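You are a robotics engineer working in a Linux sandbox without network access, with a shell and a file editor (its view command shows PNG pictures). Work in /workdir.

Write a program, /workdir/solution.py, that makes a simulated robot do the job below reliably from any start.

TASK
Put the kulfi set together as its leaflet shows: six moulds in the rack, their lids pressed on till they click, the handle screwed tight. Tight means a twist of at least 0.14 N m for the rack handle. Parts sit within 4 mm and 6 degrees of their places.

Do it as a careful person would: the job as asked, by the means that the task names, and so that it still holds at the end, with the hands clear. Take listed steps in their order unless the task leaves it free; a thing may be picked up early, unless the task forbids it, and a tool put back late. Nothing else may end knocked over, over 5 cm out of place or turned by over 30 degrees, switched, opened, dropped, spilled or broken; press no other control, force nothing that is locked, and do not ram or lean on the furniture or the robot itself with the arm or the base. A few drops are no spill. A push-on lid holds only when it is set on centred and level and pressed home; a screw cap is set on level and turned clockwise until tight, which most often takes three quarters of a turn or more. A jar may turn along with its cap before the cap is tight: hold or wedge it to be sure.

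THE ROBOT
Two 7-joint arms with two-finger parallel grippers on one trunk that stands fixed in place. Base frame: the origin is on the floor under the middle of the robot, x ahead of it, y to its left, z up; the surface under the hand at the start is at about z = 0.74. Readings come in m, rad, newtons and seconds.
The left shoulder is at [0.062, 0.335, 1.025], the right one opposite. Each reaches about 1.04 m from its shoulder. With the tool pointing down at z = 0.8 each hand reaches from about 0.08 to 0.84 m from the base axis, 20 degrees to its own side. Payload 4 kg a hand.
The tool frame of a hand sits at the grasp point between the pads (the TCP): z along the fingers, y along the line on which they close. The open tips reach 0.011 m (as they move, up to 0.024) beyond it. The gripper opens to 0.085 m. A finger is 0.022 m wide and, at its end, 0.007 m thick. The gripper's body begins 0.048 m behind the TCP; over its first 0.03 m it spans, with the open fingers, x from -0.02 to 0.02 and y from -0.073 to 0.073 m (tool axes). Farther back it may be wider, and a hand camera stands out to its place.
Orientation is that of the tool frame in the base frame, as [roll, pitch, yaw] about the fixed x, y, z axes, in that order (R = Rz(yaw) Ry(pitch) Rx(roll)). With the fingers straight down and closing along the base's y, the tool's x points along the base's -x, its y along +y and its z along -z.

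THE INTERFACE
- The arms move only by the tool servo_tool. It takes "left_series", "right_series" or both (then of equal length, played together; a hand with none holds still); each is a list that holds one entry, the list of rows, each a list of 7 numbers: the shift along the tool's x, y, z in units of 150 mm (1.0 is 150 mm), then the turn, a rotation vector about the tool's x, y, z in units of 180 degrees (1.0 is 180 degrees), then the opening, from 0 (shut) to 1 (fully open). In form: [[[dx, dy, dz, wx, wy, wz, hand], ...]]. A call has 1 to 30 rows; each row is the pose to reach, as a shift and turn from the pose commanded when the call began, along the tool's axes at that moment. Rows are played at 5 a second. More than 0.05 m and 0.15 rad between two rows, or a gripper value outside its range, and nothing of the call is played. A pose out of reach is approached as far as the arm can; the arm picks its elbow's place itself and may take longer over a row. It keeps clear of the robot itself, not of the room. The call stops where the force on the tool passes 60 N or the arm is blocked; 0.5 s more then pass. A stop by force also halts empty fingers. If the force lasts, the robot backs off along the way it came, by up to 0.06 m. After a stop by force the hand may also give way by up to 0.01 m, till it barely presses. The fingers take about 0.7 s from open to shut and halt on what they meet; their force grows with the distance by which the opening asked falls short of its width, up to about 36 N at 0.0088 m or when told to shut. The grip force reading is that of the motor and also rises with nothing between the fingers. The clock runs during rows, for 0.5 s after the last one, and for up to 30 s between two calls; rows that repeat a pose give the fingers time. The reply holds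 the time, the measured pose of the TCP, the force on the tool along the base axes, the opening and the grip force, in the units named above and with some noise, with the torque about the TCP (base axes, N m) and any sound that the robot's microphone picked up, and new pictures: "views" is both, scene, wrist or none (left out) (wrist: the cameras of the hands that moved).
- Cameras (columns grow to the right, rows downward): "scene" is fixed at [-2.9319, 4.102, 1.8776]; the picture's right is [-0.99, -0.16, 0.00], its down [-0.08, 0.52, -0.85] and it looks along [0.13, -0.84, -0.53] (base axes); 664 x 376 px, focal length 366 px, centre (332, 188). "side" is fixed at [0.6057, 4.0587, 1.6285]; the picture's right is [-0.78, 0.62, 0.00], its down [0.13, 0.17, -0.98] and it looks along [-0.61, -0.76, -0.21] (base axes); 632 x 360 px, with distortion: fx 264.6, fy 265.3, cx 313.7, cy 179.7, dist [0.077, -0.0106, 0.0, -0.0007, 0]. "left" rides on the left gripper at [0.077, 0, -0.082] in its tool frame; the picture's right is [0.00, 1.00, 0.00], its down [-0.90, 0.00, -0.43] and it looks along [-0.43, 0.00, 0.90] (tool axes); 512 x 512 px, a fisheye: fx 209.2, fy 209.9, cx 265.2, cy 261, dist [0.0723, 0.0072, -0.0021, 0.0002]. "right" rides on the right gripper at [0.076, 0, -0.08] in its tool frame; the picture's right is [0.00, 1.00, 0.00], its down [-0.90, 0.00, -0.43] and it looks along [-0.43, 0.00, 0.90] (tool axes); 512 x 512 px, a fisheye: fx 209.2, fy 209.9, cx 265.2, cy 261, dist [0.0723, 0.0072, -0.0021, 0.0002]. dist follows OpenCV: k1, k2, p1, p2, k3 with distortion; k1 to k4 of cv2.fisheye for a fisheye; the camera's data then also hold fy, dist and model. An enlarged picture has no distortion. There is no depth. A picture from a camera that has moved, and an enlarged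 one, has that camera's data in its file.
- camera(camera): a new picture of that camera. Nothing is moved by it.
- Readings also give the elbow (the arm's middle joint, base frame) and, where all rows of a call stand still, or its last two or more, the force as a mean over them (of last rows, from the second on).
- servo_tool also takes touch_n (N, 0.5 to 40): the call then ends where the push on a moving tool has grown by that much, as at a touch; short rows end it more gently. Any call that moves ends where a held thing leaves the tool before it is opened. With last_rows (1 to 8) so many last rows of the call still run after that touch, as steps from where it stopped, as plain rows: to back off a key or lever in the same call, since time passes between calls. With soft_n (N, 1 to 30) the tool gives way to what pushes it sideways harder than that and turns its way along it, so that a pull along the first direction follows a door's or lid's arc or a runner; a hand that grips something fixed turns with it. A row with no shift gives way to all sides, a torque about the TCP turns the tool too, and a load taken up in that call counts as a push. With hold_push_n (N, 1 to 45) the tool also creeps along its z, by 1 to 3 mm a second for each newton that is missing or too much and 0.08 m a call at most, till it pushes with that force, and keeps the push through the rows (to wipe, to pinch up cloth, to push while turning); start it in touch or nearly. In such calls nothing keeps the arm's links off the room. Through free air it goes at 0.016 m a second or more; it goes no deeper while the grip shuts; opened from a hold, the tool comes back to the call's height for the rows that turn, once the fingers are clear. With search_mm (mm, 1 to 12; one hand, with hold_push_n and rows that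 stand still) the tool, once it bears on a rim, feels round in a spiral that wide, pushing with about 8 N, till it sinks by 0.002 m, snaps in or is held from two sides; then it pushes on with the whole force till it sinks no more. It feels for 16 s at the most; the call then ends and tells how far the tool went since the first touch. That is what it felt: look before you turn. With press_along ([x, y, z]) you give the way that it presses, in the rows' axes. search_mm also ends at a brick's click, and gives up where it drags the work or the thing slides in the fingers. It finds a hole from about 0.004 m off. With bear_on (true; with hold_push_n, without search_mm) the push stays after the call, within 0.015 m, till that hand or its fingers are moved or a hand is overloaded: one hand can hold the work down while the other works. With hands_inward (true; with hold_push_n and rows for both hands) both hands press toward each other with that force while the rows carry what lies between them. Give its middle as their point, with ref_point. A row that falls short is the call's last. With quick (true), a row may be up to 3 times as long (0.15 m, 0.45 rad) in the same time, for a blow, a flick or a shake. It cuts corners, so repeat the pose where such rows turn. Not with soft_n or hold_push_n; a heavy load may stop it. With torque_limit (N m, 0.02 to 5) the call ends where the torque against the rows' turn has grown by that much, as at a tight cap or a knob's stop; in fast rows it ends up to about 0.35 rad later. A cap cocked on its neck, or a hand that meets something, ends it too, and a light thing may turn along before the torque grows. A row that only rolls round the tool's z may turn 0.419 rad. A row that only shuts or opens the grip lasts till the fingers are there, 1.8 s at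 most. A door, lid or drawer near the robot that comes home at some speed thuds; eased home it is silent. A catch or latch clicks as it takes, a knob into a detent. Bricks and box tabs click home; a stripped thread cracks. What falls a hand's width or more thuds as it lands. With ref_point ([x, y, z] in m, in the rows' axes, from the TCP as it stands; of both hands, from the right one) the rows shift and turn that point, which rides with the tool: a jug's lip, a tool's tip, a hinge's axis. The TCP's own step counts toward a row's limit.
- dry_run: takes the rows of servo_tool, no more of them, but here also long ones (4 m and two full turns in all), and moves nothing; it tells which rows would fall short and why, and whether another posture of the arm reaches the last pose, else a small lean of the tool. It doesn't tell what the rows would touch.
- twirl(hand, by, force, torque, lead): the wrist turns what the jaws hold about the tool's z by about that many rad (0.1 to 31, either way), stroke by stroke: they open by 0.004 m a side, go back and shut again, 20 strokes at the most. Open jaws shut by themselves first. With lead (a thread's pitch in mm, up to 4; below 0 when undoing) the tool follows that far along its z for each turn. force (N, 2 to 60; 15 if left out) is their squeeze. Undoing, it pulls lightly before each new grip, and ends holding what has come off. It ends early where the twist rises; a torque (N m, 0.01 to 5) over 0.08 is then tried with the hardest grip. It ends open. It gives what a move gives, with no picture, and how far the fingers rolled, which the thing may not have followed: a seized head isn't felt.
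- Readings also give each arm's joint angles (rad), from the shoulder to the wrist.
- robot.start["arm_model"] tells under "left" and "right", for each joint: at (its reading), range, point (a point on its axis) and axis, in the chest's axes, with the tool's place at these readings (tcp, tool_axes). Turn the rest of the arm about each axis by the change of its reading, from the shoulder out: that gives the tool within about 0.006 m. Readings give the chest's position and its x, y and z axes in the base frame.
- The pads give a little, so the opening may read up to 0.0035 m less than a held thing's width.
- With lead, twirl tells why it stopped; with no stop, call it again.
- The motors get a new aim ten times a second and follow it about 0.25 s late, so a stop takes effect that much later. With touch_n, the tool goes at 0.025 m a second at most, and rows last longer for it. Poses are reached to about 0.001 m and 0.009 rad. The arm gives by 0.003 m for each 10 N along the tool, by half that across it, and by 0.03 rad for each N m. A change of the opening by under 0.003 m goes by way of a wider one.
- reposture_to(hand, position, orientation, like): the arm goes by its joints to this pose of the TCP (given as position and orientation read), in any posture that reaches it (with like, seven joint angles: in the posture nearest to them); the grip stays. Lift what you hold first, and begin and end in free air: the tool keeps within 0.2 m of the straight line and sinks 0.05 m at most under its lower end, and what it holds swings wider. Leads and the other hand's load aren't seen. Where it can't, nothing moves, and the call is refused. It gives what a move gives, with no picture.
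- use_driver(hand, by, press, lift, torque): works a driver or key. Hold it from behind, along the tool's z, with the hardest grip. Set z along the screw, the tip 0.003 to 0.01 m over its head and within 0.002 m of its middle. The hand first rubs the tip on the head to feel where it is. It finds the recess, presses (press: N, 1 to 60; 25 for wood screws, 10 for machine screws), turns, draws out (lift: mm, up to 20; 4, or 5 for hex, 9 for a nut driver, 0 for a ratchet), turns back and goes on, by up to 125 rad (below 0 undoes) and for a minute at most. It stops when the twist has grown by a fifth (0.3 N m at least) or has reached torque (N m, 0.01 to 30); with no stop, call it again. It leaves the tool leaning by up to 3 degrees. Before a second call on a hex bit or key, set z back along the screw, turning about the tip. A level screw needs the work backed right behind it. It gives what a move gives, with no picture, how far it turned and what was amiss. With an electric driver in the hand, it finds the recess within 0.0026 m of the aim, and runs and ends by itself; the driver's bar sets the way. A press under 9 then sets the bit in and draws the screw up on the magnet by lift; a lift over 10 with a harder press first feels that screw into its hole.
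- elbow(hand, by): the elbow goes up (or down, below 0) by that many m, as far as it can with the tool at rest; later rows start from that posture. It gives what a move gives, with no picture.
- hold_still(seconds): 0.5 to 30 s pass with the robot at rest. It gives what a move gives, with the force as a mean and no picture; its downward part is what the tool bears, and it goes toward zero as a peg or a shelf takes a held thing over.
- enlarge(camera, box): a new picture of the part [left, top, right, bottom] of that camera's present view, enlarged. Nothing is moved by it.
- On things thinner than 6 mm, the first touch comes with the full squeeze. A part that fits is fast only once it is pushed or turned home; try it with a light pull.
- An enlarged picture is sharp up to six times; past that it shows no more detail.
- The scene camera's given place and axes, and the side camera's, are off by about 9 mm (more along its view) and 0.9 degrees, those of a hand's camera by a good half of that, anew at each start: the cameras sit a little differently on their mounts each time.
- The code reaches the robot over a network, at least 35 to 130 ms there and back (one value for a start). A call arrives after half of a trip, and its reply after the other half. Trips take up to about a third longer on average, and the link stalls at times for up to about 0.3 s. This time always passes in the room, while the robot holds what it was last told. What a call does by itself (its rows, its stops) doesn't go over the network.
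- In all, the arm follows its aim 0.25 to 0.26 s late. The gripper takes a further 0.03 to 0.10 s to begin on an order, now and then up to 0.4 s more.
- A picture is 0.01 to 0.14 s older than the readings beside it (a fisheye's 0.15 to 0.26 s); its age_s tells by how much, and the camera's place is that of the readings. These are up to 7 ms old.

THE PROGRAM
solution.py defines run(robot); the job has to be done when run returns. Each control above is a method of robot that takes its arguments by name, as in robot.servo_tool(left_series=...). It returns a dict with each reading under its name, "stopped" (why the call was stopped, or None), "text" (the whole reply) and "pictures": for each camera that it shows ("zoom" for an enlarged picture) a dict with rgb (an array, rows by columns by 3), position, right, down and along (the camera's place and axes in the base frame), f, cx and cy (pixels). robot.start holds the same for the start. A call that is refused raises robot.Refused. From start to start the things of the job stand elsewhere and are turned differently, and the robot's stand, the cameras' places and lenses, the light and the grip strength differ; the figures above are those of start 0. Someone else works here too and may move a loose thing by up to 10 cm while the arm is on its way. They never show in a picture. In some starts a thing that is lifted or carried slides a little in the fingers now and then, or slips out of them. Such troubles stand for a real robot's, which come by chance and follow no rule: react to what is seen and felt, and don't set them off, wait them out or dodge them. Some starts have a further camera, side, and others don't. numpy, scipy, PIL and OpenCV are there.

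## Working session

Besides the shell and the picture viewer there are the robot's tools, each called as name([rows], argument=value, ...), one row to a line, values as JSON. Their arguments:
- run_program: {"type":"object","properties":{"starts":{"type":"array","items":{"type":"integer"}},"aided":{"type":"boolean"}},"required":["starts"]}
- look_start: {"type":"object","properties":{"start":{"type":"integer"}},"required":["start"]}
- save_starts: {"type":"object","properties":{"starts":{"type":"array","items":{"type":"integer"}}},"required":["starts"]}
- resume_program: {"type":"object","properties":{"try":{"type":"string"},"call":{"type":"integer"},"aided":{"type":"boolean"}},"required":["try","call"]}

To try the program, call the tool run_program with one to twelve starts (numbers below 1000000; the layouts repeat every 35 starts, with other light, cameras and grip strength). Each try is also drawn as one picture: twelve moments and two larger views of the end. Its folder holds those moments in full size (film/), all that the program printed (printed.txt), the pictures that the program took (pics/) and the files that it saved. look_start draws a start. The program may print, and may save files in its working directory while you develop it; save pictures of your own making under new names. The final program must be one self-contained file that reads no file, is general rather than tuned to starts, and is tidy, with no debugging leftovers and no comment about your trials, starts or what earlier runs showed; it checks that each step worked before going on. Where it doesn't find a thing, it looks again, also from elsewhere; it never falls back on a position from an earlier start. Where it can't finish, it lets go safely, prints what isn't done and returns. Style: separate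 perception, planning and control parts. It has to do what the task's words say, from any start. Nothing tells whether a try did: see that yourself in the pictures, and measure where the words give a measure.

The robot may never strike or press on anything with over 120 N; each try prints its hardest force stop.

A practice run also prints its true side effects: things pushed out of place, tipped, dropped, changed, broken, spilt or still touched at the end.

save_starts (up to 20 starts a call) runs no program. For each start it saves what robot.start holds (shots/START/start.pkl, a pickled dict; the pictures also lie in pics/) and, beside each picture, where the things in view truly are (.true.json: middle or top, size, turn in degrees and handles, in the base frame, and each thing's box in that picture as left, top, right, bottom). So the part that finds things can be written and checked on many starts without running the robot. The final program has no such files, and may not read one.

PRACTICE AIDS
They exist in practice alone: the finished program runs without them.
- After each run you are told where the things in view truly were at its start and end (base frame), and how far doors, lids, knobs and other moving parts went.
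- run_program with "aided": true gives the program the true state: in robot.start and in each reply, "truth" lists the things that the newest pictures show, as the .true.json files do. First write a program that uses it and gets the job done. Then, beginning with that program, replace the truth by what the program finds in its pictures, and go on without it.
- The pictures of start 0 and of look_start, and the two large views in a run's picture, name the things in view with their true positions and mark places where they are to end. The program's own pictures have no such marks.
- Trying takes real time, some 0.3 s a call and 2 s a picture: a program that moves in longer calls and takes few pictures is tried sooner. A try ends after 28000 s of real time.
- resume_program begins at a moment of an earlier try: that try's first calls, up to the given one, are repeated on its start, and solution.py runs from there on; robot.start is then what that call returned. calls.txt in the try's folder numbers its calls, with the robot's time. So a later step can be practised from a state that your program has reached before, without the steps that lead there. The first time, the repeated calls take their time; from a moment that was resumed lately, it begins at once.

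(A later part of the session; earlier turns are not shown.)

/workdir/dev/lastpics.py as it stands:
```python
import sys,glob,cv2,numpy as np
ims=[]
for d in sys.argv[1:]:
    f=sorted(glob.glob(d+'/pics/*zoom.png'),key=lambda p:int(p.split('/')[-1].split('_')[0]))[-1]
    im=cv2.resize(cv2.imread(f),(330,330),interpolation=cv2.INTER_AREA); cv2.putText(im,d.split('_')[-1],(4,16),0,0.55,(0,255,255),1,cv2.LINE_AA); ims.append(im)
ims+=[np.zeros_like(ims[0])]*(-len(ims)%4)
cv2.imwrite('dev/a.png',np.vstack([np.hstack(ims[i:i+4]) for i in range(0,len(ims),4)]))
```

run_program(starts=[9001,9004,9007,9010,9013,9016,9019,9022,9025,9028,9031,9034])

```text
start 9001: the program ran to its end; ended at 1112 s after 618 calls; force stops 0; side effects: none; picture: runs/042_start9001/film.png
truly, at the start (base frame, m): kulfi rack middle [0.499, -0.182, 0.773], turned -91.0 degrees; kulfi mould middle [0.434, -0.022, 0.752], turned -166.0 degrees; kulfi mould middle [0.474, -0.36, 0.752], turned -23.0 degrees; kulfi mould middle [0.537, 0.011, 0.752], turned 152.0 degrees; kulfi mould middle [0.573, -0.386, 0.752], turned 4.0 degrees; kulfi mould middle [0.615, 0.007, 0.752], turned 135.0 degrees; kulfi mould middle [0.663, -0.359, 0.752], turned -22.0 degrees; green mould lid middle [0.445, 0.201, 0.747], turned 26.0 degrees; yellow mould lid middle [0.786, -0.456, 0.747], turned 159.0 degrees; pink mould lid middle [0.767, 0.007, 0.747], turned -129.0 degrees; green mould lid middle [0.41, -0.517, 0.747], turned -23.0 degrees; yellow mould lid middle [0.779, -0.162, 0.747], turned 139.0 degrees; pink mould lid middle [0.676, -0.244, 0.747], turned -39.0 degrees; rack handle middle [0.768, -0.384, 0.783], turned -61.0 degrees
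truly, at the end (base frame, m): kulfi rack middle [0.502, -0.181, 0.773], turned -95.0 degrees; kulfi mould middle [0.55, -0.215, 0.787], turned 148.0 degrees; kulfi mould middle [0.508, -0.124, 0.787], turned -97.0 degrees; kulfi mould middle [0.556, -0.156, 0.787], turned -94.0 degrees; kulfi mould middle [0.456, -0.148, 0.787], turned -35.0 degrees; green mould lid middle [0.508, -0.124, 0.829], turned 7.0 degrees; yellow mould lid middle [0.456, -0.148, 0.829], turned -87.0 degrees; pink mould lid middle [0.451, -0.205, 0.829], turned -174.0 degrees; green mould lid middle [0.496, -0.238, 0.829], turned -103.0 degrees; yellow mould lid middle [0.55, -0.215, 0.829], turned 168.0 degrees; pink mould lid middle [0.556, -0.156, 0.829], turned 30.0 degrees; rack handle middle [0.502, -0.181, 0.837], turned 23.0 degrees; pan support middle [0.595, 0.33, 0.766], turned -90.0 degrees
The mould didn't go into its place.
Done; the handle was tightened with 0.34 N m.

start 9004: the program ran to its end; ended at 1011 s after 580 calls; force stops 0; side effects: none; picture: runs/042_start9004/film.png
truly, at the start (base frame, m): kulfi rack middle [0.567, -0.182, 0.773], turned 74.0 degrees; kulfi mould middle [0.489, -0.006, 0.752], turned 134.0 degrees; kulfi mould middle [0.506, -0.386, 0.752], turned -37.0 degrees; kulfi mould middle [0.615, -0.01, 0.752], turned 174.0 degrees; kulfi mould middle [0.618, -0.351, 0.752], turned -33.0 degrees; kulfi mould middle [0.706, -0.004, 0.752], turned 168.0 degrees; kulfi mould middle [0.728, -0.34, 0.752], turned -32.0 degrees; green mould lid middle [0.729, -0.131, 0.747], turned 29.0 degrees; yellow mould lid middle [0.733, -0.21, 0.747], turned 22.0 degrees; pink mould lid middle [0.478, 0.142, 0.747], turned 164.0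 degrees; green mould lid middle [0.416, -0.355, 0.747], turned -49.0 degrees; yellow mould lid middle [0.692, 0.11, 0.747], turned -106.0 degrees; pink mould lid middle [0.737, -0.473, 0.747], turned -119.0 degrees; rack handle middle [0.802, -0.382, 0.783], turned -70.0 degrees; crown cover middle [0.715, 0.205, 0.747], turned -90.0 degrees; pan support middle [0.595, 0.33, 0.766], turned -90.0 degrees
truly, at the end (base frame, m): kulfi rack middle [0.565, -0.182, 0.773], turned 72.0 degrees; kulfi mould middle [0.622, -0.169, 0.787], turned -77.0 degrees; kulfi mould middle [0.525, -0.139, 0.787], turned -48.0 degrees; kulfi mould middle [0.604, -0.224, 0.787], turned 131.0 degrees; kulfi mould middle [0.549, -0.238, 0.787], turned -17.0 degrees; kulfi mould middle [0.585, -0.127, 0.787], turned -77.0 degrees; kulfi mould middle [0.509, -0.193, 0.787], turned -2.0 degrees; green mould lid middle [0.549, -0.238, 0.829], turned -17.0 degrees; yellow mould lid middle [0.604, -0.224, 0.829], turned 19.0 degrees; pink mould lid middle [0.622, -0.169, 0.829], turned -167.0 degrees; green mould lid middle [0.585, -0.127, 0.829], turned -23.0 degrees; yellow mould lid middle [0.525, -0.139, 0.829], turned -137.0 degrees; pink mould lid middle [0.509, -0.193, 0.829], turned -79.0 degrees; rack handle middle [0.565, -0.182, 0.837], turned -71.0 degrees; pan support middle [0.595, 0.33, 0.766], turned -90.0 degrees
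Done; the handle was tightened with 0.52 N m.

start 9007: the program ran to its end; ended at 1053 s after 597 calls; force stops 0; side effects: none; picture: runs/042_start9007/film.png
truly, at the start (base frame, m): kulfi rack middle [0.621, -0.242, 0.773], turned -97.0 degrees; kulfi mould middle [0.513, -0.051, 0.752], turned 161.0 degrees; kulfi mould middle [0.496, -0.43, 0.752], turned -71.0 degrees; kulfi mould middle [0.622, -0.025, 0.752], turned 153.0 degrees; kulfi mould middle [0.61, -0.412, 0.752], turned -32.0 degrees; kulfi mould middle [0.797, -0.163, 0.752], turned 122.0 degrees; kulfi mould middle [0.715, -0.411, 0.752], turned -28.0 degrees; green mould lid middle [0.351, 0.115, 0.747], turned 158.0 degrees; yellow mould lid middle [0.821, -0.402, 0.747], turned 92.0 degrees; pink mould lid middle [0.375, -0.15, 0.747], turned -5.0 degrees; green mould lid middle [0.552, -0.538, 0.747], turned -85.0 degrees; yellow mould lid middle [0.705, 0.082, 0.747], turned 27.0 degrees; pink mould lid middle [0.763, -0.513, 0.747], turned -16.0 degrees; rack handle middle [0.486, -0.197, 0.783], turned -149.0 degrees; pan support middle [0.595, 0.28, 0.766], turned -90.0 degrees
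truly, at the end (base frame, m): kulfi rack middle [0.619, -0.244, 0.773], turned -96.0 degrees; kulfi mould middle [0.673, -0.219, 0.787], turned 115.0 degrees; kulfi mould middle [0.572, -0.211, 0.787], turned -52.0 degrees; kulfi mould middle [0.626, -0.186, 0.787], turned -69.0 degrees; kulfi mould middle [0.667, -0.279, 0.787], turned 57.0 degrees; kulfi mould middle [0.567, -0.267, 0.787], turned 54.0 degrees; kulfi mould middle [0.613, -0.3, 0.787], turned 55.0 degrees; green mould lid middle [0.626, -0.186, 0.829], turned 62.0 degrees; yellow mould lid middle [0.667, -0.279, 0.829], turned 116.0 degrees; pink mould lid middle [0.673, -0.219, 0.829], turned -11.0 degrees; green mould lid middle [0.613, -0.3, 0.829], turned -75.0 degrees; yellow mould lid middle [0.572, -0.211, 0.829], turned 47.0 degrees; pink mould lid middle [0.567, -0.267, 0.829], turned -37.0 degrees; rack handle middle [0.619, -0.244, 0.837], turned -137.0 degrees; pan support middle [0.595, 0.28, 0.766], turned -90.0 degrees
Looking again, since the yellow lid is no longer where it was.
Done; the handle was tightened with 0.24 N m.

start 9010: the program ran to its end; ended at 1024 s after 583 calls; force stops 0; side effects: none; picture: runs/042_start9010/film.png
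truly, at the start (base frame, m): kulfi rack middle [0.578, -0.147, 0.773], turned -90.0 degrees; kulfi mould middle [0.515, 0.091, 0.752], turned 178.0 degrees; kulfi mould middle [0.447, -0.274, 0.752], turned -34.0 degrees; kulfi mould middle [0.615, 0.069, 0.752], turned 161.0 degrees; kulfi mould middle [0.588, -0.298, 0.752], turned -18.0 degrees; kulfi mould middle [0.721, -0.051, 0.752], turned 140.0 degrees; kulfi mould middle [0.685, -0.345, 0.752], turned -6.0 degrees; green mould lid middle [0.792, 0.101, 0.747], turned 72.0 degrees; yellow mould lid middle [0.784, -0.266, 0.747], turned 54.0 degrees; pink mould lid middle [0.528, -0.013, 0.747], turned 48.0 degrees; green mould lid middle [0.498, -0.438, 0.747], turned 107.0 degrees; yellow mould lid middle [0.311, 0.022, 0.747], turned 134.0 degrees; pink mould lid middle [0.417, -0.15, 0.747], turned 73.0 degrees; rack handle middle [0.717, -0.196, 0.783], turned -108.0 degrees; pan support middle [0.595, 0.38, 0.766], turned -90.0 degrees; crown cover middle [0.715, 0.255, 0.747], turned -90.0 degrees
truly, at the end (base frame, m): kulfi rack middle [0.578, -0.149, 0.773], turned -92.0 degrees; kulfi mould middle [0.581, -0.091, 0.787], turned -93.0 degrees; kulfi mould middle [0.627, -0.18, 0.787], turned 57.0 degrees; kulfi mould middle [0.63, -0.121, 0.787], turned -77.0 degrees; kulfi mould middle [0.529, -0.118, 0.787], turned -33.0 degrees; kulfi mould middle [0.576, -0.207, 0.787], turned 15.0 degrees; kulfi mould middle [0.526, -0.176, 0.787], turned 13.0 degrees; green mould lid middle [0.581, -0.091, 0.829], turned 56.0 degrees; yellow mould lid middle [0.529, -0.118, 0.829], turned 112.0 degrees; pink mould lid middle [0.63, -0.121, 0.829], turned 61.0 degrees; green mould lid middle [0.576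, -0.207, 0.829], turned 122.0 degrees; yellow mould lid middle [0.627, -0.18, 0.829], turned 72.0 degrees; pink mould lid middle [0.526, -0.176, 0.829], turned -17.0 degrees; rack handle middle [0.578, -0.149, 0.837], turned -76.0 degrees; pan support middle [0.595, 0.38, 0.766], turned -90.0 degrees
Done; the handle was tightened with 0.23 N m.

start 9013: the program ran to its end; ended at 1094 s after 616 calls; force stops 0; side effects: none; picture: runs/042_start9013/film.png
truly, at the start (base frame, m): kulfi rack middle [0.494, -0.125, 0.773], turned 165.0 degrees; kulfi mould middle [0.527, 0.079, 0.752], turned 173.0 degrees; kulfi mould middle [0.527, -0.293, 0.752], turned -28.0 degrees; kulfi mould middle [0.617, 0.079, 0.752], turned 158.0 degrees; kulfi mould middle [0.601, -0.341, 0.752], turned -19.0 degrees; kulfi mould middle [0.701, -0.048, 0.752], turned 125.0 degrees; kulfi mould middle [0.789, -0.213, 0.752], turned -12.0 degrees; green mould lid middle [0.387, 0.035, 0.747], turned 85.0 degrees; yellow mould lid middle [0.663, -0.195, 0.747], turned 144.0 degrees; pink mould lid middle [0.734, 0.143, 0.747], turned 41.0 degrees; green mould lid middle [0.405, -0.327, 0.747], turned 164.0 degrees; yellow mould lid middle [0.787, 0.015, 0.747], turned -168.0 degrees; pink mould lid middle [0.72, -0.354, 0.747], turned -102.0 degrees; rack handle middle [0.782, -0.085, 0.783], turned -165.0 degrees; crown cover middle [0.715, 0.255, 0.747], turned -90.0 degrees; pan support middle [0.595, 0.38, 0.766], turned -90.0 degrees
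truly, at the end (base frame, m): kulfi rack middle [0.493, -0.125, 0.773], turned 164.0 degrees; kulfi mould middle [0.535, -0.084, 0.787], turned -91.0 degrees; kulfi mould middle [0.452, -0.166, 0.787], turned 134.0 degrees; kulfi mould middle [0.55, -0.14, 0.787], turned -92.0 degrees; kulfi mould middle [0.439, -0.11, 0.787], turned 13.0 degrees; kulfi mould middle [0.481, -0.069, 0.787], turned -77.0 degrees; kulfi mould middle [0.508, -0.182, 0.787], turned 136.0 degrees; green mould lid middle [0.508, -0.182, 0.829], turned -177.0 degrees; yellow mould lid middle [0.55, -0.14, 0.829], turned -156.0 degrees; pink mould lid middle [0.535, -0.084, 0.829], turned 41.0 degrees; green mould lid middle [0.481, -0.069, 0.829], turned -137.0 degrees; yellow mould lid middle [0.439, -0.11, 0.829], turned 116.0 degrees; pink mould lid middle [0.452, -0.166, 0.829], turned -117.0 degrees; rack handle middle [0.493, -0.125, 0.837], turned -150.0 degrees; pan support middle [0.595, 0.38, 0.766], turned -90.0 degrees
Looking again, since the green lid slipped out of the right hand.
Done; the handle was tightened with 0.25 N m.

start 9016: the program ran to its end; ended at 1058 s after 603 calls; force stops 0; side effects: none; picture: runs/042_start9016/film.png
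truly, at the start (base frame, m): kulfi rack middle [0.577, -0.134, 0.773], turned -92.0 degrees; kulfi mould middle [0.515, 0.042, 0.752], turned 165.0 degrees; kulfi mould middle [0.533, -0.306, 0.752], turned -3.0 degrees; kulfi mould middle [0.619, 0.04, 0.752], turned 146.0 degrees; kulfi mould middle [0.617, -0.326, 0.752], turned -10.0 degrees; kulfi mould middle [0.762, -0.087, 0.752], turned 128.0 degrees; kulfi mould middle [0.707, -0.291, 0.752], turned -44.0 degrees; green mould lid middle [0.436, 0.009, 0.747], turned -117.0 degrees; yellow mould lid middle [0.746, -0.433, 0.747], turned -84.0 degrees; pink mould lid middle [0.77, 0.152, 0.747], turned 9.0 degrees; green mould lid middle [0.793, -0.193, 0.747], turned -159.0 degrees; yellow mould lid middle [0.506, 0.217, 0.747], turned -62.0 degrees; pink mould lid middle [0.422, -0.388, 0.747], turned 113.0 degrees; rack handle middle [0.446, -0.281, 0.783], turned 34.0 degrees; crown cover middle [0.715, 0.255, 0.747], turned -90.0 degrees; pan support middle [0.595, 0.38, 0.766], turned -90.0 degrees
truly, at the end (base frame, m): kulfi rack middle [0.576, -0.131, 0.773], turned -96.0 degrees; kulfi mould middle [0.583, -0.074, 0.787], turned -81.0 degrees; kulfi mould middle [0.624, -0.165, 0.787], turned 69.0 degrees; kulfi mould middle [0.63, -0.107, 0.787], turned -81.0 degrees; kulfi mould middle [0.53, -0.095, 0.787], turned -37.0 degrees; kulfi mould middle [0.523, -0.155, 0.787], turned 35.0 degrees; kulfi mould middle [0.57, -0.188, 0.787], turned -5.0 degrees; green mould lid middle [0.583, -0.074, 0.829], turned -157.0 degrees; yellow mould lid middle [0.53, -0.095, 0.829], turned -103.0 degrees; pink mould lid middle [0.523, -0.155, 0.829], turned -10.0 degrees; green mould lid middle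 [0.57, -0.188, 0.829], turned 166.0 degrees; yellow mould lid middle [0.624, -0.165, 0.829], turned -97.0 degrees; pink mould lid middle [0.63, -0.107, 0.829], turned 79.0 degrees; rack handle middle [0.576, -0.131, 0.837], turned 43.0 degrees; pan support middle [0.595, 0.38, 0.766], turned -90.0 degrees
Done; the handle was tightened with 0.23 N m.

start 9019: the program ran to its end; ended at 1153 s after 637 calls; force stops 0; side effects: none; picture: runs/042_start9019/film.png
truly, at the start (base frame, m): kulfi rack middle [0.613, -0.139, 0.773], turned -85.0 degrees; kulfi mould middle [0.516, 0.025, 0.752], turned 166.0 degrees; kulfi mould middle [0.514, -0.348, 0.752], turned -42.0 degrees; kulfi mould middle [0.598, 0.071, 0.752], turned 174.0 degrees; kulfi mould middle [0.597, -0.302, 0.752], turned -10.0 degrees; kulfi mould middle [0.714, 0.032, 0.752], turned 152.0 degrees; kulfi mould middle [0.687, -0.321, 0.752], turned -18.0 degrees; green mould lid middle [0.538, 0.211, 0.747], turned -49.0 degrees; yellow mould lid middle [0.746, -0.438, 0.747], turned 125.0 degrees; pink mould lid middle [0.377, -0.036, 0.747], turned -113.0 degrees; green mould lid middle [0.313, -0.331, 0.747], turned -84.0 degrees; yellow mould lid middle [0.826, 0.156, 0.747], turned 7.0 degrees; pink mould lid middle [0.607, -0.416, 0.747], turned -142.0 degrees; rack handle middle [0.44, -0.254, 0.783], turned -48.0 degrees; pan support middle [0.595, 0.38, 0.766], turned -90.0 degrees; crown cover middle [0.715, 0.255, 0.747], turned -90.0 degrees
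truly, at the end (base frame, m): kulfi rack middle [0.616, -0.139, 0.773], turned -87.0 degrees; kulfi mould middle [0.614, -0.081, 0.787], turned -87.0 degrees; kulfi mould middle [0.569, -0.171, 0.787], turned 64.0 degrees; kulfi mould middle [0.665, -0.106, 0.787], turned -72.0 degrees; kulfi mould middle [0.62, -0.196, 0.787], turned 2.0 degrees; kulfi mould middle [0.669, -0.164, 0.787], turned -87.0 degrees; kulfi mould middle [0.565, -0.114, 0.787], turned -41.0 degrees; green mould lid middle [0.614, -0.081, 0.829], turned 30.0 degrees; yellow mould lid middle [0.669, -0.164, 0.829], turned 127.0 degrees; pink mould lid middle [0.665, -0.106, 0.829], turned 130.0 degrees; green mould lid middle [0.62, -0.196, 0.829], turned 10.0 degrees; yellow mould lid middle [0.565, -0.114, 0.829], turned -63.0 degrees; pink mould lid middle [0.569, -0.171, 0.829], turned 177.0 degrees; rack handle middle [0.616, -0.139, 0.837], turned -28.0 degrees; pan support middle [0.595, 0.38, 0.766], turned -90.0 degrees
Looking again, since the right fingers shut to 0.000 m, which doesn't fit the yellow lid.
Looking again, since no yellow lid is within reach.
Done; the handle was tightened with 0.26 N m.

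start 9022: the program ran to its end; ended at 1107 s after 648 calls; force stops 0; side effects: none; picture: runs/042_start9022/film.png
truly, at the start (base frame, m): kulfi rack middle [0.735, -0.119, 0.773], turned -91.0 degrees; kulfi mould middle [0.486, 0.06, 0.752], turned 173.0 degrees; kulfi mould middle [0.501, -0.305, 0.752], turned -22.0 degrees; kulfi mould middle [0.578, 0.083, 0.752], turned 147.0 degrees; kulfi mould middle [0.599, -0.28, 0.752], turned -8.0 degrees; kulfi mould middle [0.744, 0.065, 0.752], turned 130.0 degrees; kulfi mould middle [0.692, -0.295, 0.752], turned -54.0 degrees; green mould lid middle [0.457, -0.112, 0.747], turned 90.0 degrees; yellow mould lid middle [0.806, -0.421, 0.747], turned 113.0 degrees; pink mould lid middle [0.504, 0.21, 0.747], turned -180.0 degrees; green mould lid middle [0.475, -0.188, 0.747], turned 29.0 degrees; yellow mould lid middle [0.593, 0.211, 0.747], turned -96.0 degrees; pink mould lid middle [0.555, -0.137, 0.747], turned -129.0 degrees; rack handle middle [0.735, 0.188, 0.783], turned -140.0 degrees; pan support middle [0.595, 0.38, 0.766], turned -90.0 degrees; crown cover middle [0.715, 0.255, 0.747], turned -90.0 degrees
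truly, at the end (base frame, m): kulfi rack middle [0.732, -0.119, 0.773], turned -96.0 degrees; kulfi mould middle [0.727, -0.176, 0.787], turned 24.0 degrees; kulfi mould middle [0.739, -0.061, 0.787], turned -36.0 degrees; kulfi mould middle [0.785, -0.094, 0.787], turned -65.0 degrees; kulfi mould middle [0.679, -0.142, 0.787], turned 56.0 degrees; kulfi mould middle [0.684, -0.084, 0.787], turned 55.0 degrees; green mould lid middle [0.727, -0.176, 0.829], turned 40.0 degrees; yellow mould lid middle [0.779, -0.152, 0.829], turned 138.0 degrees; pink mould lid middle [0.785, -0.094, 0.829], turned 55.0 degrees; green mould lid middle [0.739, -0.061, 0.829], turned -51.0 degrees; yellow mould lid middle [0.684, -0.084, 0.829], turned -131.0 degrees; pink mould lid middle [0.679, -0.142, 0.829], turned -90.0 degrees; rack handle middle [0.732, -0.119, 0.837], turned -116.0 degrees; pan support middle [0.595, 0.38, 0.766], turned -90.0 degrees
Done; the handle was tightened with 0.23 N m.

start 9025: the program ran to its end; ended at 1013 s after 564 calls; force stops 0; side effects: none; picture: runs/042_start9025/film.png
truly, at the start (base frame, m): kulfi rack middle [0.6, -0.109, 0.773], turned -91.0 degrees; kulfi mould middle [0.467, -0.039, 0.752], turned 156.0 degrees; kulfi mould middle [0.498, -0.297, 0.752], turned -38.0 degrees; kulfi mould middle [0.595, 0.044, 0.752], turned 159.0 degrees; kulfi mould middle [0.605, -0.305, 0.752], turned -19.0 degrees; kulfi mould middle [0.702, 0.059, 0.752], turned 130.0 degrees; kulfi mould middle [0.685, -0.338, 0.752], turned -41.0 degrees; green mould lid middle [0.428, -0.201, 0.747], turned 174.0 degrees; yellow mould lid middle [0.765, -0.169, 0.747], turned -142.0 degrees; pink mould lid middle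 [0.406, 0.148, 0.747], turned 73.0 degrees; green mould lid middle [0.524, -0.443, 0.747], turned 25.0 degrees; yellow mould lid middle [0.527, 0.123, 0.747], turned 59.0 degrees; pink mould lid middle [0.79, -0.338, 0.747], turned 57.0 degrees; rack handle middle [0.776, -0.051, 0.783], turned -1.0 degrees
truly, at the end (base frame, m): kulfi rack middle [0.6, -0.107, 0.773], turned -92.0 degrees; kulfi mould middle [0.652, -0.081, 0.787], turned 119.0 degrees; kulfi mould middle [0.65, -0.137, 0.787], turned 73.0 degrees; kulfi mould middle [0.602, -0.051, 0.787], turned -76.0 degrees; kulfi mould middle [0.549, -0.134, 0.787], turned -31.0 degrees; kulfi mould middle [0.599, -0.166, 0.787], turned 12.0 degrees; kulfi mould middle [0.551, -0.076, 0.787], turned -16.0 degrees; green mould lid middle [0.599, -0.166, 0.829], turned -173.0 degrees; yellow mould lid middle [0.551, -0.076, 0.829], turned -98.0 degrees; pink mould lid middle [0.549, -0.134, 0.829], turned 118.0 degrees; green mould lid middle [0.602, -0.051, 0.829], turned 39.0 degrees; yellow mould lid middle [0.65, -0.137, 0.829], turned 28.0 degrees; pink mould lid middle [0.652, -0.081, 0.829], turned 11.0 degrees; rack handle middle [0.6, -0.107, 0.837], turned -46.0 degrees; pan support middle [0.595, 0.38, 0.766], turned -90.0 degrees
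Done; the handle was tightened with 0.27 N m.

start 9028: the program ran to its end; ended at 1015 s after 572 calls; force stops 0; side effects: none; picture: runs/042_start9028/film.png
truly, at the start (base frame, m): kulfi rack middle [0.565, -0.183, 0.773], turned -88.0 degrees; kulfi mould middle [0.577, 0.007, 0.752], turned 151.0 degrees; kulfi mould middle [0.487, -0.342, 0.752], turned -46.0 degrees; kulfi mould middle [0.665, 0.038, 0.752], turned 173.0 degrees; kulfi mould middle [0.622, -0.345, 0.752], turned -8.0 degrees; kulfi mould middle [0.75, -0.024, 0.752], turned 156.0 degrees; kulfi mould middle [0.711, -0.308, 0.752], turned -9.0 degrees; green mould lid middle [0.444, -0.006, 0.747], turned -76.0 degrees; yellow mould lid middle [0.853, -0.259, 0.747], turned -87.0 degrees; pink mould lid middle [0.769, -0.182, 0.747], turned 46.0 degrees; green mould lid middle [0.552, -0.497, 0.747], turned -122.0 degrees; yellow mould lid middle [0.66, 0.135, 0.747], turned -17.0 degrees; pink mould lid middle [0.703, -0.449, 0.747], turned -177.0 degrees; rack handle middle [0.783, -0.262, 0.783], turned 116.0 degrees; crown cover middle [0.765, 0.205, 0.747], turned -90.0 degrees; pan support middle [0.645, 0.33, 0.766], turned -90.0 degrees
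truly, at the end (base frame, m): kulfi rack middle [0.565, -0.184, 0.773], turned -88.0 degrees; kulfi mould middle [0.514, -0.157, 0.787], turned 19.0 degrees; kulfi mould middle [0.616, -0.153, 0.787], turned -59.0 degrees; kulfi mould middle [0.567, -0.242, 0.787], turned -15.0 degrees; kulfi mould middle [0.617, -0.211, 0.787], turned 62.0 degrees; kulfi mould middle [0.517, -0.213, 0.787], turned -75.0 degrees; kulfi mould middle [0.564, -0.125, 0.787], turned -60.0 degrees; green mould lid middle [0.567, -0.242, 0.829], turned -125.0 degrees; yellow mould lid middle [0.514, -0.157, 0.829], turned -37.0 degrees; pink mould lid middle [0.616, -0.153, 0.829], turned 20.0 degrees; green mould lid middle [0.564, -0.125, 0.829], turned -180.0 degrees; yellow mould lid middle [0.617, -0.211, 0.829], turned -15.0 degrees; pink mould lid middle [0.517, -0.213, 0.829], turned 137.0 degrees; rack handle middle [0.565, -0.184, 0.837], turned 152.0 degrees
Looking again, since the pink lid is no longer where it was.
Done; the handle was tightened with 0.24 N m.

start 9031: the program ran to its end; ended at 1172 s after 639 calls; force stops 0; side effects: none; picture: runs/042_start9031/film.png
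truly, at the start (base frame, m): kulfi rack middle [0.574, -0.185, 0.773], turned -80.0 degrees; kulfi mould middle [0.519, -0.016, 0.752], turned 162.0 degrees; kulfi mould middle [0.51, -0.384, 0.752], turned -42.0 degrees; kulfi mould middle [0.726, -0.134, 0.752], turned 134.0 degrees; kulfi mould middle [0.604, -0.368, 0.752], turned -24.0 degrees; kulfi mould middle [0.607, -0.02, 0.752], turned 118.0 degrees; kulfi mould middle [0.732, -0.382, 0.752], turned -9.0 degrees; green mould lid middle [0.394, 0.056, 0.747], turned -120.0 degrees; yellow mould lid middle [0.643, -0.476, 0.747], turned 154.0 degrees; pink mould lid middle [0.533, 0.099, 0.747], turned -96.0 degrees; green mould lid middle [0.361, -0.459, 0.747], turned -118.0 degrees; yellow mould lid middle [0.696, 0.091, 0.747], turned 13.0 degrees; pink mould lid middle [0.751, -0.256, 0.747], turned -89.0 degrees; rack handle middle [0.657, 0.184, 0.783], turned 71.0 degrees; crown cover middle [0.715, 0.205, 0.747], turned -90.0 degrees; pan support middle [0.595, 0.33, 0.766], turned -90.0 degrees
truly, at the end (base frame, m): kulfi rack middle [0.575, -0.186, 0.773], turned -81.0 degrees; kulfi mould middle [0.621, -0.15, 0.787], turned -81.0 degrees; kulfi mould middle [0.531, -0.222, 0.787], turned 54.0 degrees; kulfi mould middle [0.584, -0.245, 0.787], turned 13.0 degrees; kulfi mould middle [0.567, -0.129, 0.787], turned -52.0 degrees; kulfi mould middle [0.63, -0.206, 0.787], turned -83.0 degrees; kulfi mould middle [0.521, -0.165, 0.787], turned -37.0 degrees; green mould lid middle [0.584, -0.245, 0.829], turned -118.0 degrees; yellow mould lid middle [0.521, -0.165, 0.829], turned 164.0 degrees; pink mould lid middle [0.621, -0.15, 0.829], turned 155.0 degrees; green mould lid middle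 [0.567, -0.129, 0.829], turned -78.0 degrees; yellow mould lid middle [0.63, -0.206, 0.829], turned 8.0 degrees; pink mould lid middle [0.531, -0.222, 0.829], turned -108.0 degrees; rack handle middle [0.575, -0.186, 0.837], turned 22.0 degrees; pan support middle [0.595, 0.33, 0.766], turned -90.0 degrees
Looking again, since the green lid is no longer where it was.
Done; the handle was tightened with 0.26 N m.

start 9034: the program ran to its end; ended at 1058 s after 581 calls; force stops 0; side effects: none; picture: runs/042_start9034/film.png
truly, at the start (base frame, m): kulfi rack middle [0.625, -0.129, 0.773], turned -173.0 degrees; kulfi mould middle [0.446, 0.039, 0.752], turned -162.0 degrees; kulfi mould middle [0.446, -0.26, 0.752], turned -66.0 degrees; kulfi mould middle [0.595, 0.058, 0.752], turned 169.0 degrees; kulfi mould middle [0.564, -0.298, 0.752], turned -37.0 degrees; kulfi mould middle [0.768, 0.005, 0.752], turned 145.0 degrees; kulfi mould middle [0.69, -0.307, 0.752], turned -5.0 degrees; green mould lid middle [0.474, -0.135, 0.747], turned 70.0 degrees; yellow mould lid middle [0.824, -0.397, 0.747], turned -88.0 degrees; pink mould lid middle [0.648, 0.177, 0.747], turned 12.0 degrees; green mould lid middle [0.759, -0.205, 0.747], turned -89.0 degrees; yellow mould lid middle [0.663, 0.03, 0.747], turned -89.0 degrees; pink mould lid middle [0.408, -0.382, 0.747], turned -38.0 degrees; pan support middle [0.595, 0.38, 0.766], turned -90.0 degrees
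truly, at the end (base frame, m): kulfi rack middle [0.625, -0.129, 0.773], turned -174.0 degrees; kulfi mould middle [0.65, -0.077, 0.787], turned -88.0 degrees; kulfi mould middle [0.601, -0.183, 0.787], turned 6.0 degrees; kulfi mould middle [0.684, -0.122, 0.787], turned -69.0 degrees; kulfi mould middle [0.659, -0.176, 0.787], turned 51.0 degrees; kulfi mould middle [0.569, -0.134, 0.787], turned 21.0 degrees; kulfi mould middle [0.592, -0.081, 0.787], turned -56.0 degrees; green mould lid middle [0.65, -0.077, 0.829], turned 30.0 degrees; yellow mould lid middle [0.592, -0.081, 0.829], turned -52.0 degrees; pink mould lid middle [0.569, -0.134, 0.829], turned -74.0 degrees; green mould lid middle [0.601, -0.183, 0.829], turned -83.0 degrees; yellow mould lid middle [0.659, -0.176, 0.829], turned -114.0 degrees; pink mould lid middle [0.684, -0.122, 0.829], turned 61.0 degrees; rack handle middle [0.625, -0.129, 0.837], turned -17.0 degrees; pan support middle [0.595, 0.38, 0.766], turned -90.0 degrees
Looking again, since the handle slipped out of the right hand.
Done; the handle was tightened with 0.24 N m.
```

```bash
cd /workdir && cmp solution.py solution_041.py && cmp solution.py runs/042_start9034/solution.py && echo same && ls runs | tail -14 && python dev/lastpics.py runs/042_* && for d in runs/042_*; do echo "== $d"; cat $d/printed.txt; done; cat dev/mos.py; ls runs/042_start9019/pics | grep png | tr '\n' ' '
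```

```text
same
041_start9030
041_start9033
042_start9001
042_start9004
042_start9007
042_start9010
042_start9013
042_start9016
042_start9019
042_start9022
042_start9025
042_start9028
042_start9031
042_start9034
== runs/042_start9001
The mould didn't go into its place.
Done; the handle was tightened with 0.34 N m.
== runs/042_start9004
Done; the handle was tightened with 0.52 N m.
== runs/042_start9007
Looking again, since the yellow lid is no longer where it was.
Done; the handle was tightened with 0.24 N m.
== runs/042_start9010
Done; the handle was tightened with 0.23 N m.
== runs/042_start9013
Looking again, since the green lid slipped out of the right hand.
Done; the handle was tightened with 0.25 N m.
== runs/042_start9016
Done; the handle was tightened with 0.23 N m.
== runs/042_start9019
Looking again, since the right fingers shut to 0.000 m, which doesn't fit the yellow lid.
Looking again, since no yellow lid is within reach.
Done; the handle was tightened with 0.26 N m.
== runs/042_start9022
Done; the handle was tightened with 0.23 N m.
== runs/042_start9025
Done; the handle was tightened with 0.27 N m.
== runs/042_start9028
Looking again, since the pink lid is no longer where it was.
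Done; the handle was tightened with 0.24 N m.
== runs/042_start9031
Looking again, since the green lid is no longer where it was.
Done; the handle was tightened with 0.26 N m.
== runs/042_start9034
Looking again, since the handle slipped out of the right hand.
Done; the handle was tightened with 0.24 N m.
import sys,cv2,numpy as np,glob
d=sys.argv[1]; size=int(sys.argv[2]); cols=int(sys.argv[3]); ims=[]
for n in sys.argv[4:]:
    f=glob.glob(f'{d}/pics/{int(n):03d}_*.png')[0]
    im=cv2.resize(cv2.imread(f),(size,size),interpolation=cv2.INTER_AREA); cv2.putText(im,f.split('/')[-1],(4,16),0,0.55,(0,255,255),1,cv2.LINE_AA); ims.append(im)
ims+=[np.zeros_like(ims[0])]*(-len(ims)%cols)
cv2.imwrite('dev/a.png',np.vstack([np.hstack(ims[i:i+cols]) for i in range(0,len(ims),cols)]))
000_left.png 000_right.png 000_scene.png 000_side.png 005_zoom.png 009_zoom.png 013_zoom.png 017_zoom.png 022_zoom.png 027_zoom.png 034_zoom.png 039_zoom.png 043_left.png 046_left.png 050_left.png 055_right.png 059_right.png 062_right.png 069_left.png 070_zoom.png 072_left.png 078_zoom.png 083_zoom.png 084_zoom.png 095_zoom.png 102_left.png 103_zoom.png 105_left.png 111_zoom.png 116_zoom.png 117_zoom.png 127_zoom.png 133_left.png 134_zoom.png 136_left.png 142_zoom.png 147_zoom.png 148_zoom.png 158_zoom.png 164_right.png 165_zoom.png 167_right.png 172_zoom.png 177_zoom.png 178_zoom.png 188_zoom.png 193_right.png 194_zoom.png 197_right.png 202_zoom.png 206_zoom.png 207_zoom.png 217_zoom.png 222_right.png 223_zoom.png 225_right.png 230_zoom.png 235_right.png 245_right.png 246_zoom.png 248_right.png 253_zoom.png 258_zoom.png 259_zoom.png 268_zoom.png 274_left.png 275_zoom.png 277_left.png 282_zoom.png 285_zoom.png 286_zoom.png 287_zoom.png 295_zoom.png 300_right.png 301_zoom.png 304_right.png 309_zoom.png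 312_zoom.png 313_zoom.png 314_zoom.png 321_zoom.png 326_right.png 327_zoom.png 329_right.png 336_right.png 339_right.png 342_right.png 347_left.png 350_left.png 353_left.png 357_zoom.png 361_left.png 364_left.png 367_left.png 371_right.png 374_right.png 377_right.png 382_zoom.png 386_right.png 387_zoom.png 389_right.png 394_zoom.png 397_zoom.png 398_zoom.png 399_zoom.png 407_zoom.png 412_left.png 413_zoom.png 415_left.png 420_zoom.png 423_zoom.png 424_zoom.png 425_zoom.png 433_zoom.png 438_right.png 439_zoom.png 441_right.png 446_zoom.png 449_zoom.png 450_zoom.png 451_zoom.png 459_zoom.png 463_right.png 464_zoom.png 466_right.png 471_zoom.png 474_zoom.png 475_zoom.png 476_zoom.png 483_zoom.png 488_right.png 489_zoom.png 491_right.png 496_zoom.png 500_zoom.png 501_zoom.png 508_zoom.png 509_zoom.png 514_zoom.png 523_zoom.png 691_zoom.png 
```

View /workdir/dev/a.png

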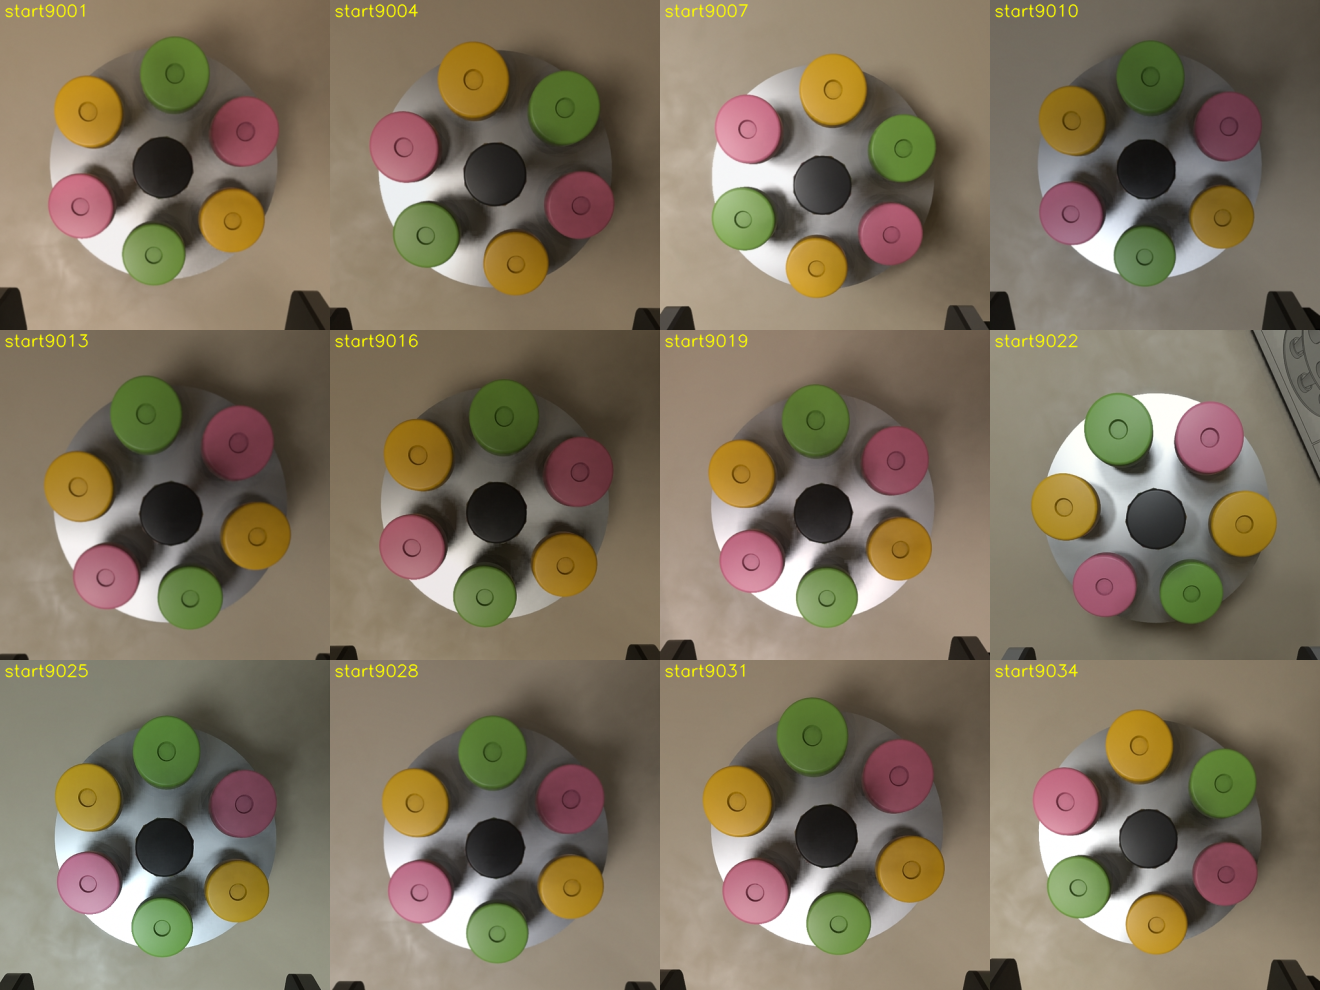

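```bash
cd /workdir && python dev/mos.py runs/042_start9019 400 4 326 327 329 336 339 342 371 374 386 387 389 394 && cp dev/a.png dev/inc9019.png; for s in 042_start9013 042_start9034 041_start9027; do echo == $s; ls runs/$s/pics | grep png | sed 's/.png//' | tr '\n' ' '; echo; done
```

```text
== 042_start9013
000_left 000_right 000_scene 000_side 005_zoom 009_zoom 013_zoom 017_zoom 022_zoom 026_zoom 032_zoom 038_zoom 041_left 045_left 049_left 054_right 058_right 061_right 068_left 069_zoom 071_left 077_zoom 082_zoom 083_zoom 094_zoom 100_left 101_zoom 104_left 109_zoom 114_zoom 115_zoom 125_zoom 131_left 132_zoom 135_left 140_zoom 145_zoom 146_zoom 156_zoom 164_right 165_zoom 167_right 172_zoom 176_zoom 177_zoom 187_zoom 191_right 192_zoom 195_right 200_zoom 205_zoom 206_zoom 215_zoom 221_right 222_zoom 224_right 229_zoom 234_right 245_left 246_zoom 248_left 253_zoom 258_zoom 259_zoom 268_zoom 274_right 275_zoom 277_right 285_right 288_right 291_right 296_left 299_left 302_left 306_zoom 311_left 312_zoom 314_left 319_zoom 323_zoom 324_zoom 325_zoom 333_zoom 338_right 339_zoom 341_right 346_zoom 349_zoom 350_zoom 351_zoom 359_zoom 363_right 364_zoom 366_right 371_zoom 374_zoom 375_zoom 376_zoom 384_zoom 389_left 390_zoom 392_left 397_zoom 400_zoom 401_zoom 402_zoom 410_zoom 414_left 415_zoom 417_left 422_zoom 425_zoom 426_zoom 427_zoom 435_zoom 440_right 441_zoom 443_right 448_zoom 451_zoom 452_zoom 453_zoom 461_zoom 465_right 466_zoom 468_right 473_zoom 477_zoom 478_zoom 485_zoom 486_zoom 492_zoom 500_zoom 668_zoom 
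== 042_start9034
000_left 000_right 000_scene 000_side 005_zoom 010_zoom 014_zoom 018_zoom 023_zoom 028_zoom 034_zoom 038_zoom 041_left 045_left 049_left 054_right 058_right 061_right 068_left 069_zoom 071_left 077_zoom 082_zoom 083_zoom 094_zoom 099_left 100_zoom 102_left 108_zoom 113_zoom 114_zoom 124_zoom 130_right 131_zoom 133_right 139_zoom 144_zoom 145_zoom 155_zoom 160_right 161_zoom 163_right 168_zoom 173_zoom 174_zoom 184_zoom 188_right 189_zoom 191_right 197_zoom 201_zoom 202_zoom 212_zoom 219_left 220_zoom 222_left 228_zoom 232_zoom 233_zoom 243_zoom 249_right 250_zoom 253_right 258_zoom 261_zoom 262_zoom 263_zoom 271_zoom 275_right 276_zoom 278_right 283_zoom 286_zoom 287_zoom 288_zoom 296_zoom 300_right 301_zoom 303_right 309_zoom 312_zoom 313_zoom 314_zoom 321_zoom 325_right 326_zoom 328_right 334_zoom 337_zoom 338_zoom 339_zoom 346_zoom 350_right 351_zoom 354_right 359_zoom 362_zoom 363_zoom 364_zoom 371_zoom 377_left 378_zoom 380_left 385_zoom 388_zoom 389_zoom 390_zoom 398_zoom 403_right 404_zoom 406_right 414_right 418_right 421_right 425_left 428_left 431_left 435_zoom 441_right 442_zoom 444_right 449_zoom 453_zoom 454_zoom 461_zoom 462_zoom 469_zoom 477_zoom 633_zoom 
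== 041_start9027
000_left 000_right 000_scene 000_side 006_zoom 010_zoom 014_zoom 018_zoom 023_zoom 028_zoom 034_zoom 038_zoom 042_left 045_left 049_left 054_right 058_right 061_right 066_right 067_zoom 070_right 075_zoom 080_zoom 081_zoom 092_zoom 097_right 098_zoom 100_right 106_zoom 110_zoom 111_zoom 122_zoom 128_left 129_zoom 131_left 137_zoom 141_zoom 142_zoom 153_zoom 158_left 159_zoom 162_left 167_zoom 171_zoom 172_zoom 182_zoom 189_right 190_zoom 192_right 198_zoom 203_zoom 204_zoom 213_zoom 218_right 219_zoom 221_right 226_zoom 231_right 242_left 243_zoom 245_left 251_zoom 254_zoom 255_zoom 265_zoom 271_right 272_zoom 275_right 280_zoom 283_zoom 284_zoom 285_zoom 292_zoom 297_right 298_zoom 300_right 305_zoom 308_zoom 309_zoom 310_zoom 318_zoom 322_right 323_zoom 325_right 330_zoom 336_right 339_right 342_right 346_left 349_left 352_left 357_zoom 362_right 363_zoom 365_right 371_zoom 374_zoom 375_zoom 376_zoom 383_zoom 387_right 388_zoom 390_right 396_zoom 399_zoom 400_zoom 401_zoom 408_zoom 412_right 413_zoom 416_right 421_zoom 426_right 429_right 432_right 436_left 439_left 443_left 447_zoom 452_right 453_zoom 455_right 461_zoom 464_zoom 465_zoom 466_zoom 473_zoom 478_left 479_zoom 481_left 487_zoom 491_left 502_right 503_zoom 505_right 510_zoom 514_zoom 515_zoom 516_zoom 523_zoom 528_right 529_zoom 532_right 537_zoom 541_zoom 542_zoom 549_zoom 550_zoom 556_zoom 565_zoom 733_zoom 
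```

View /workdir/dev/inc9019.png

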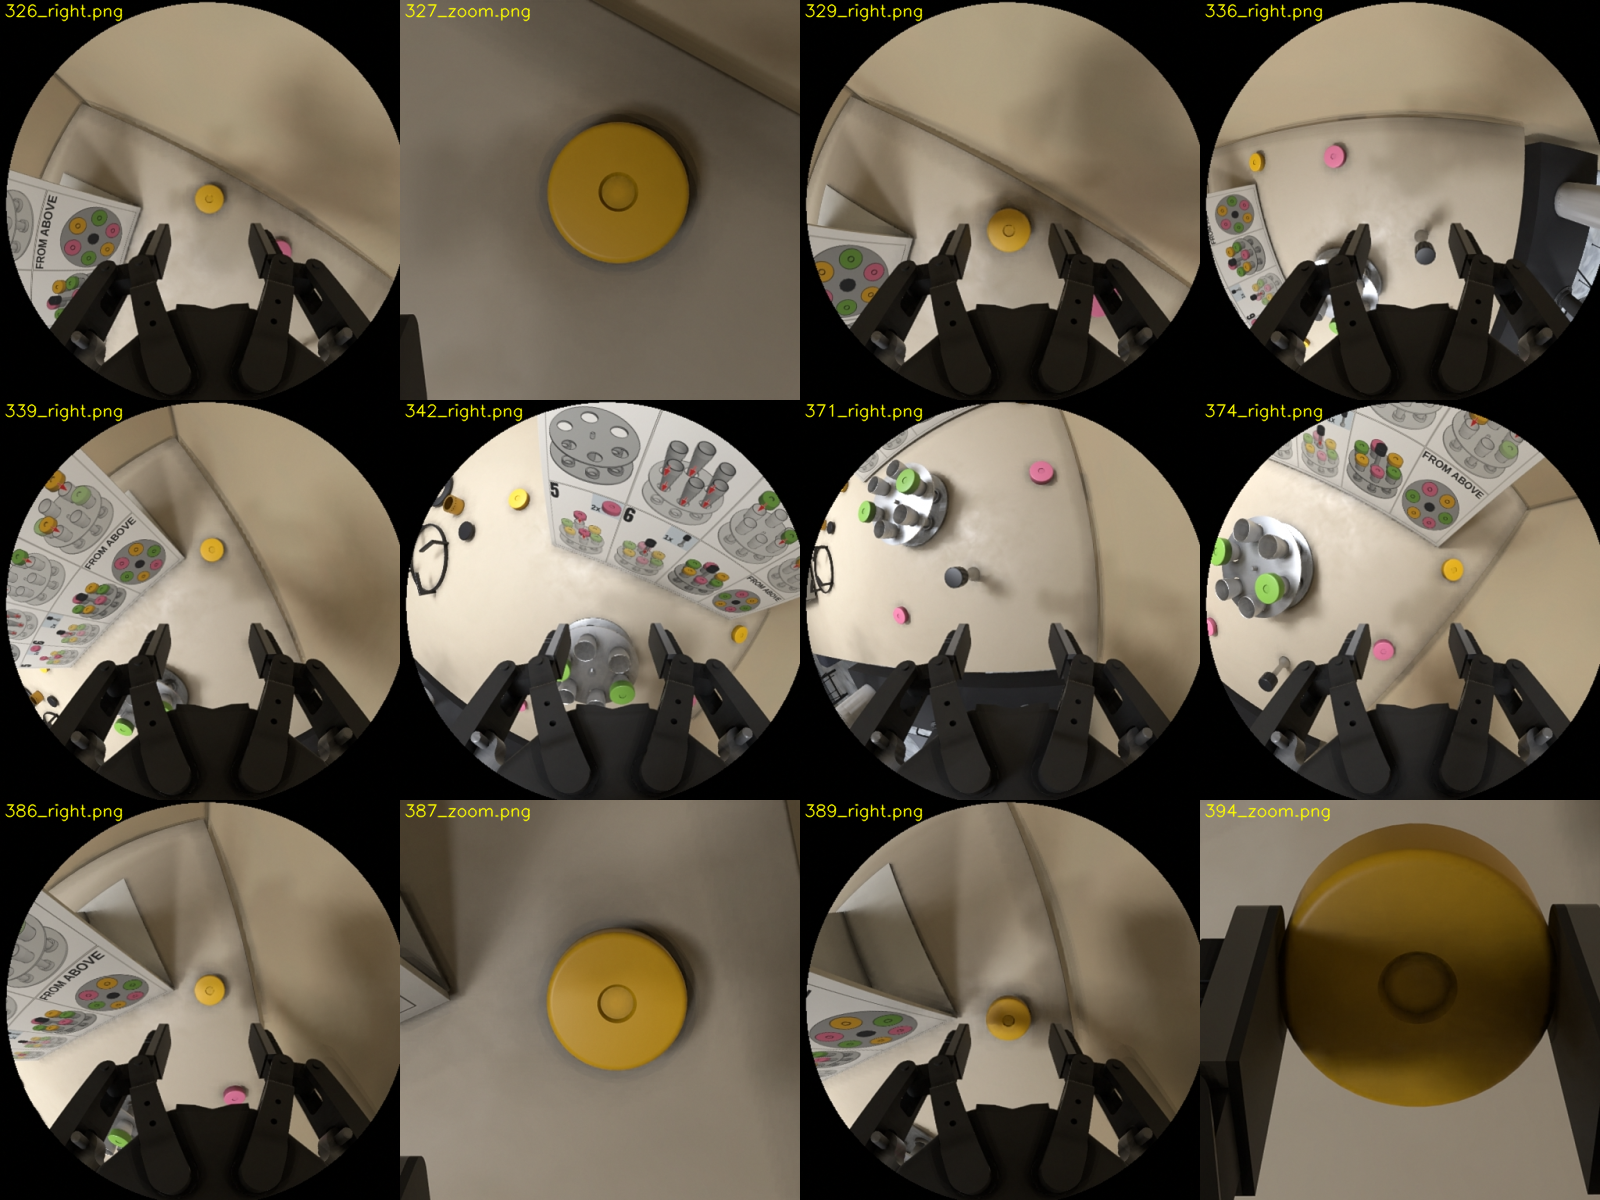

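```bash
cd /workdir && python - <<'E'
import cv2, glob, numpy as np
rows=[("042_start9013",[275,277,285,339]),("042_start9034",[404,406,441,442]),("041_start9027",[323,330,362,363]),("041_start9027",[413,421,452,453])]
out=[]
for d,ns in rows:
    r=[]
    for n in ns:
        f=glob.glob(f'runs/{d}/pics/{n:03d}_*.png')[0]
        im=cv2.resize(cv2.imread(f),(340,340),interpolation=cv2.INTER_AREA)
        cv2.putText(im,d[-4:]+' '+f.split('/')[-1],(4,16),0,0.55,(0,255,255),1,cv2.LINE_AA); r.append(im)
    out.append(np.hstack(r))
cv2.imwrite('dev/slips.png',np.vstack(out))
E
grep -nE "^\s*#|  # " solution.py | grep -viE "^[0-9]+:\s*# -----" | grep -iE "start|trial|run |earlier|seed|debug" ; grep -nE "^# =|^# -" solution.py
```

```text
18:# ======================================================================================
20:# ======================================================================================
279:# ======================================================================================
281:# ======================================================================================
346:# ---------------------------------------------------------------- outlines of the parts
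421:# ---------------------------------------------------------------- fitting outlines to edges
531:# ---------------------------------------------------------------- the table seen from above
643:# ---------------------------------------------------------------- finding the parts
1007:# ======================================================================================
1009:# ======================================================================================
1276:# ---------------------------------------------------------------- goals for the tool
1522:# ======================================================================================
1524:# ======================================================================================
```

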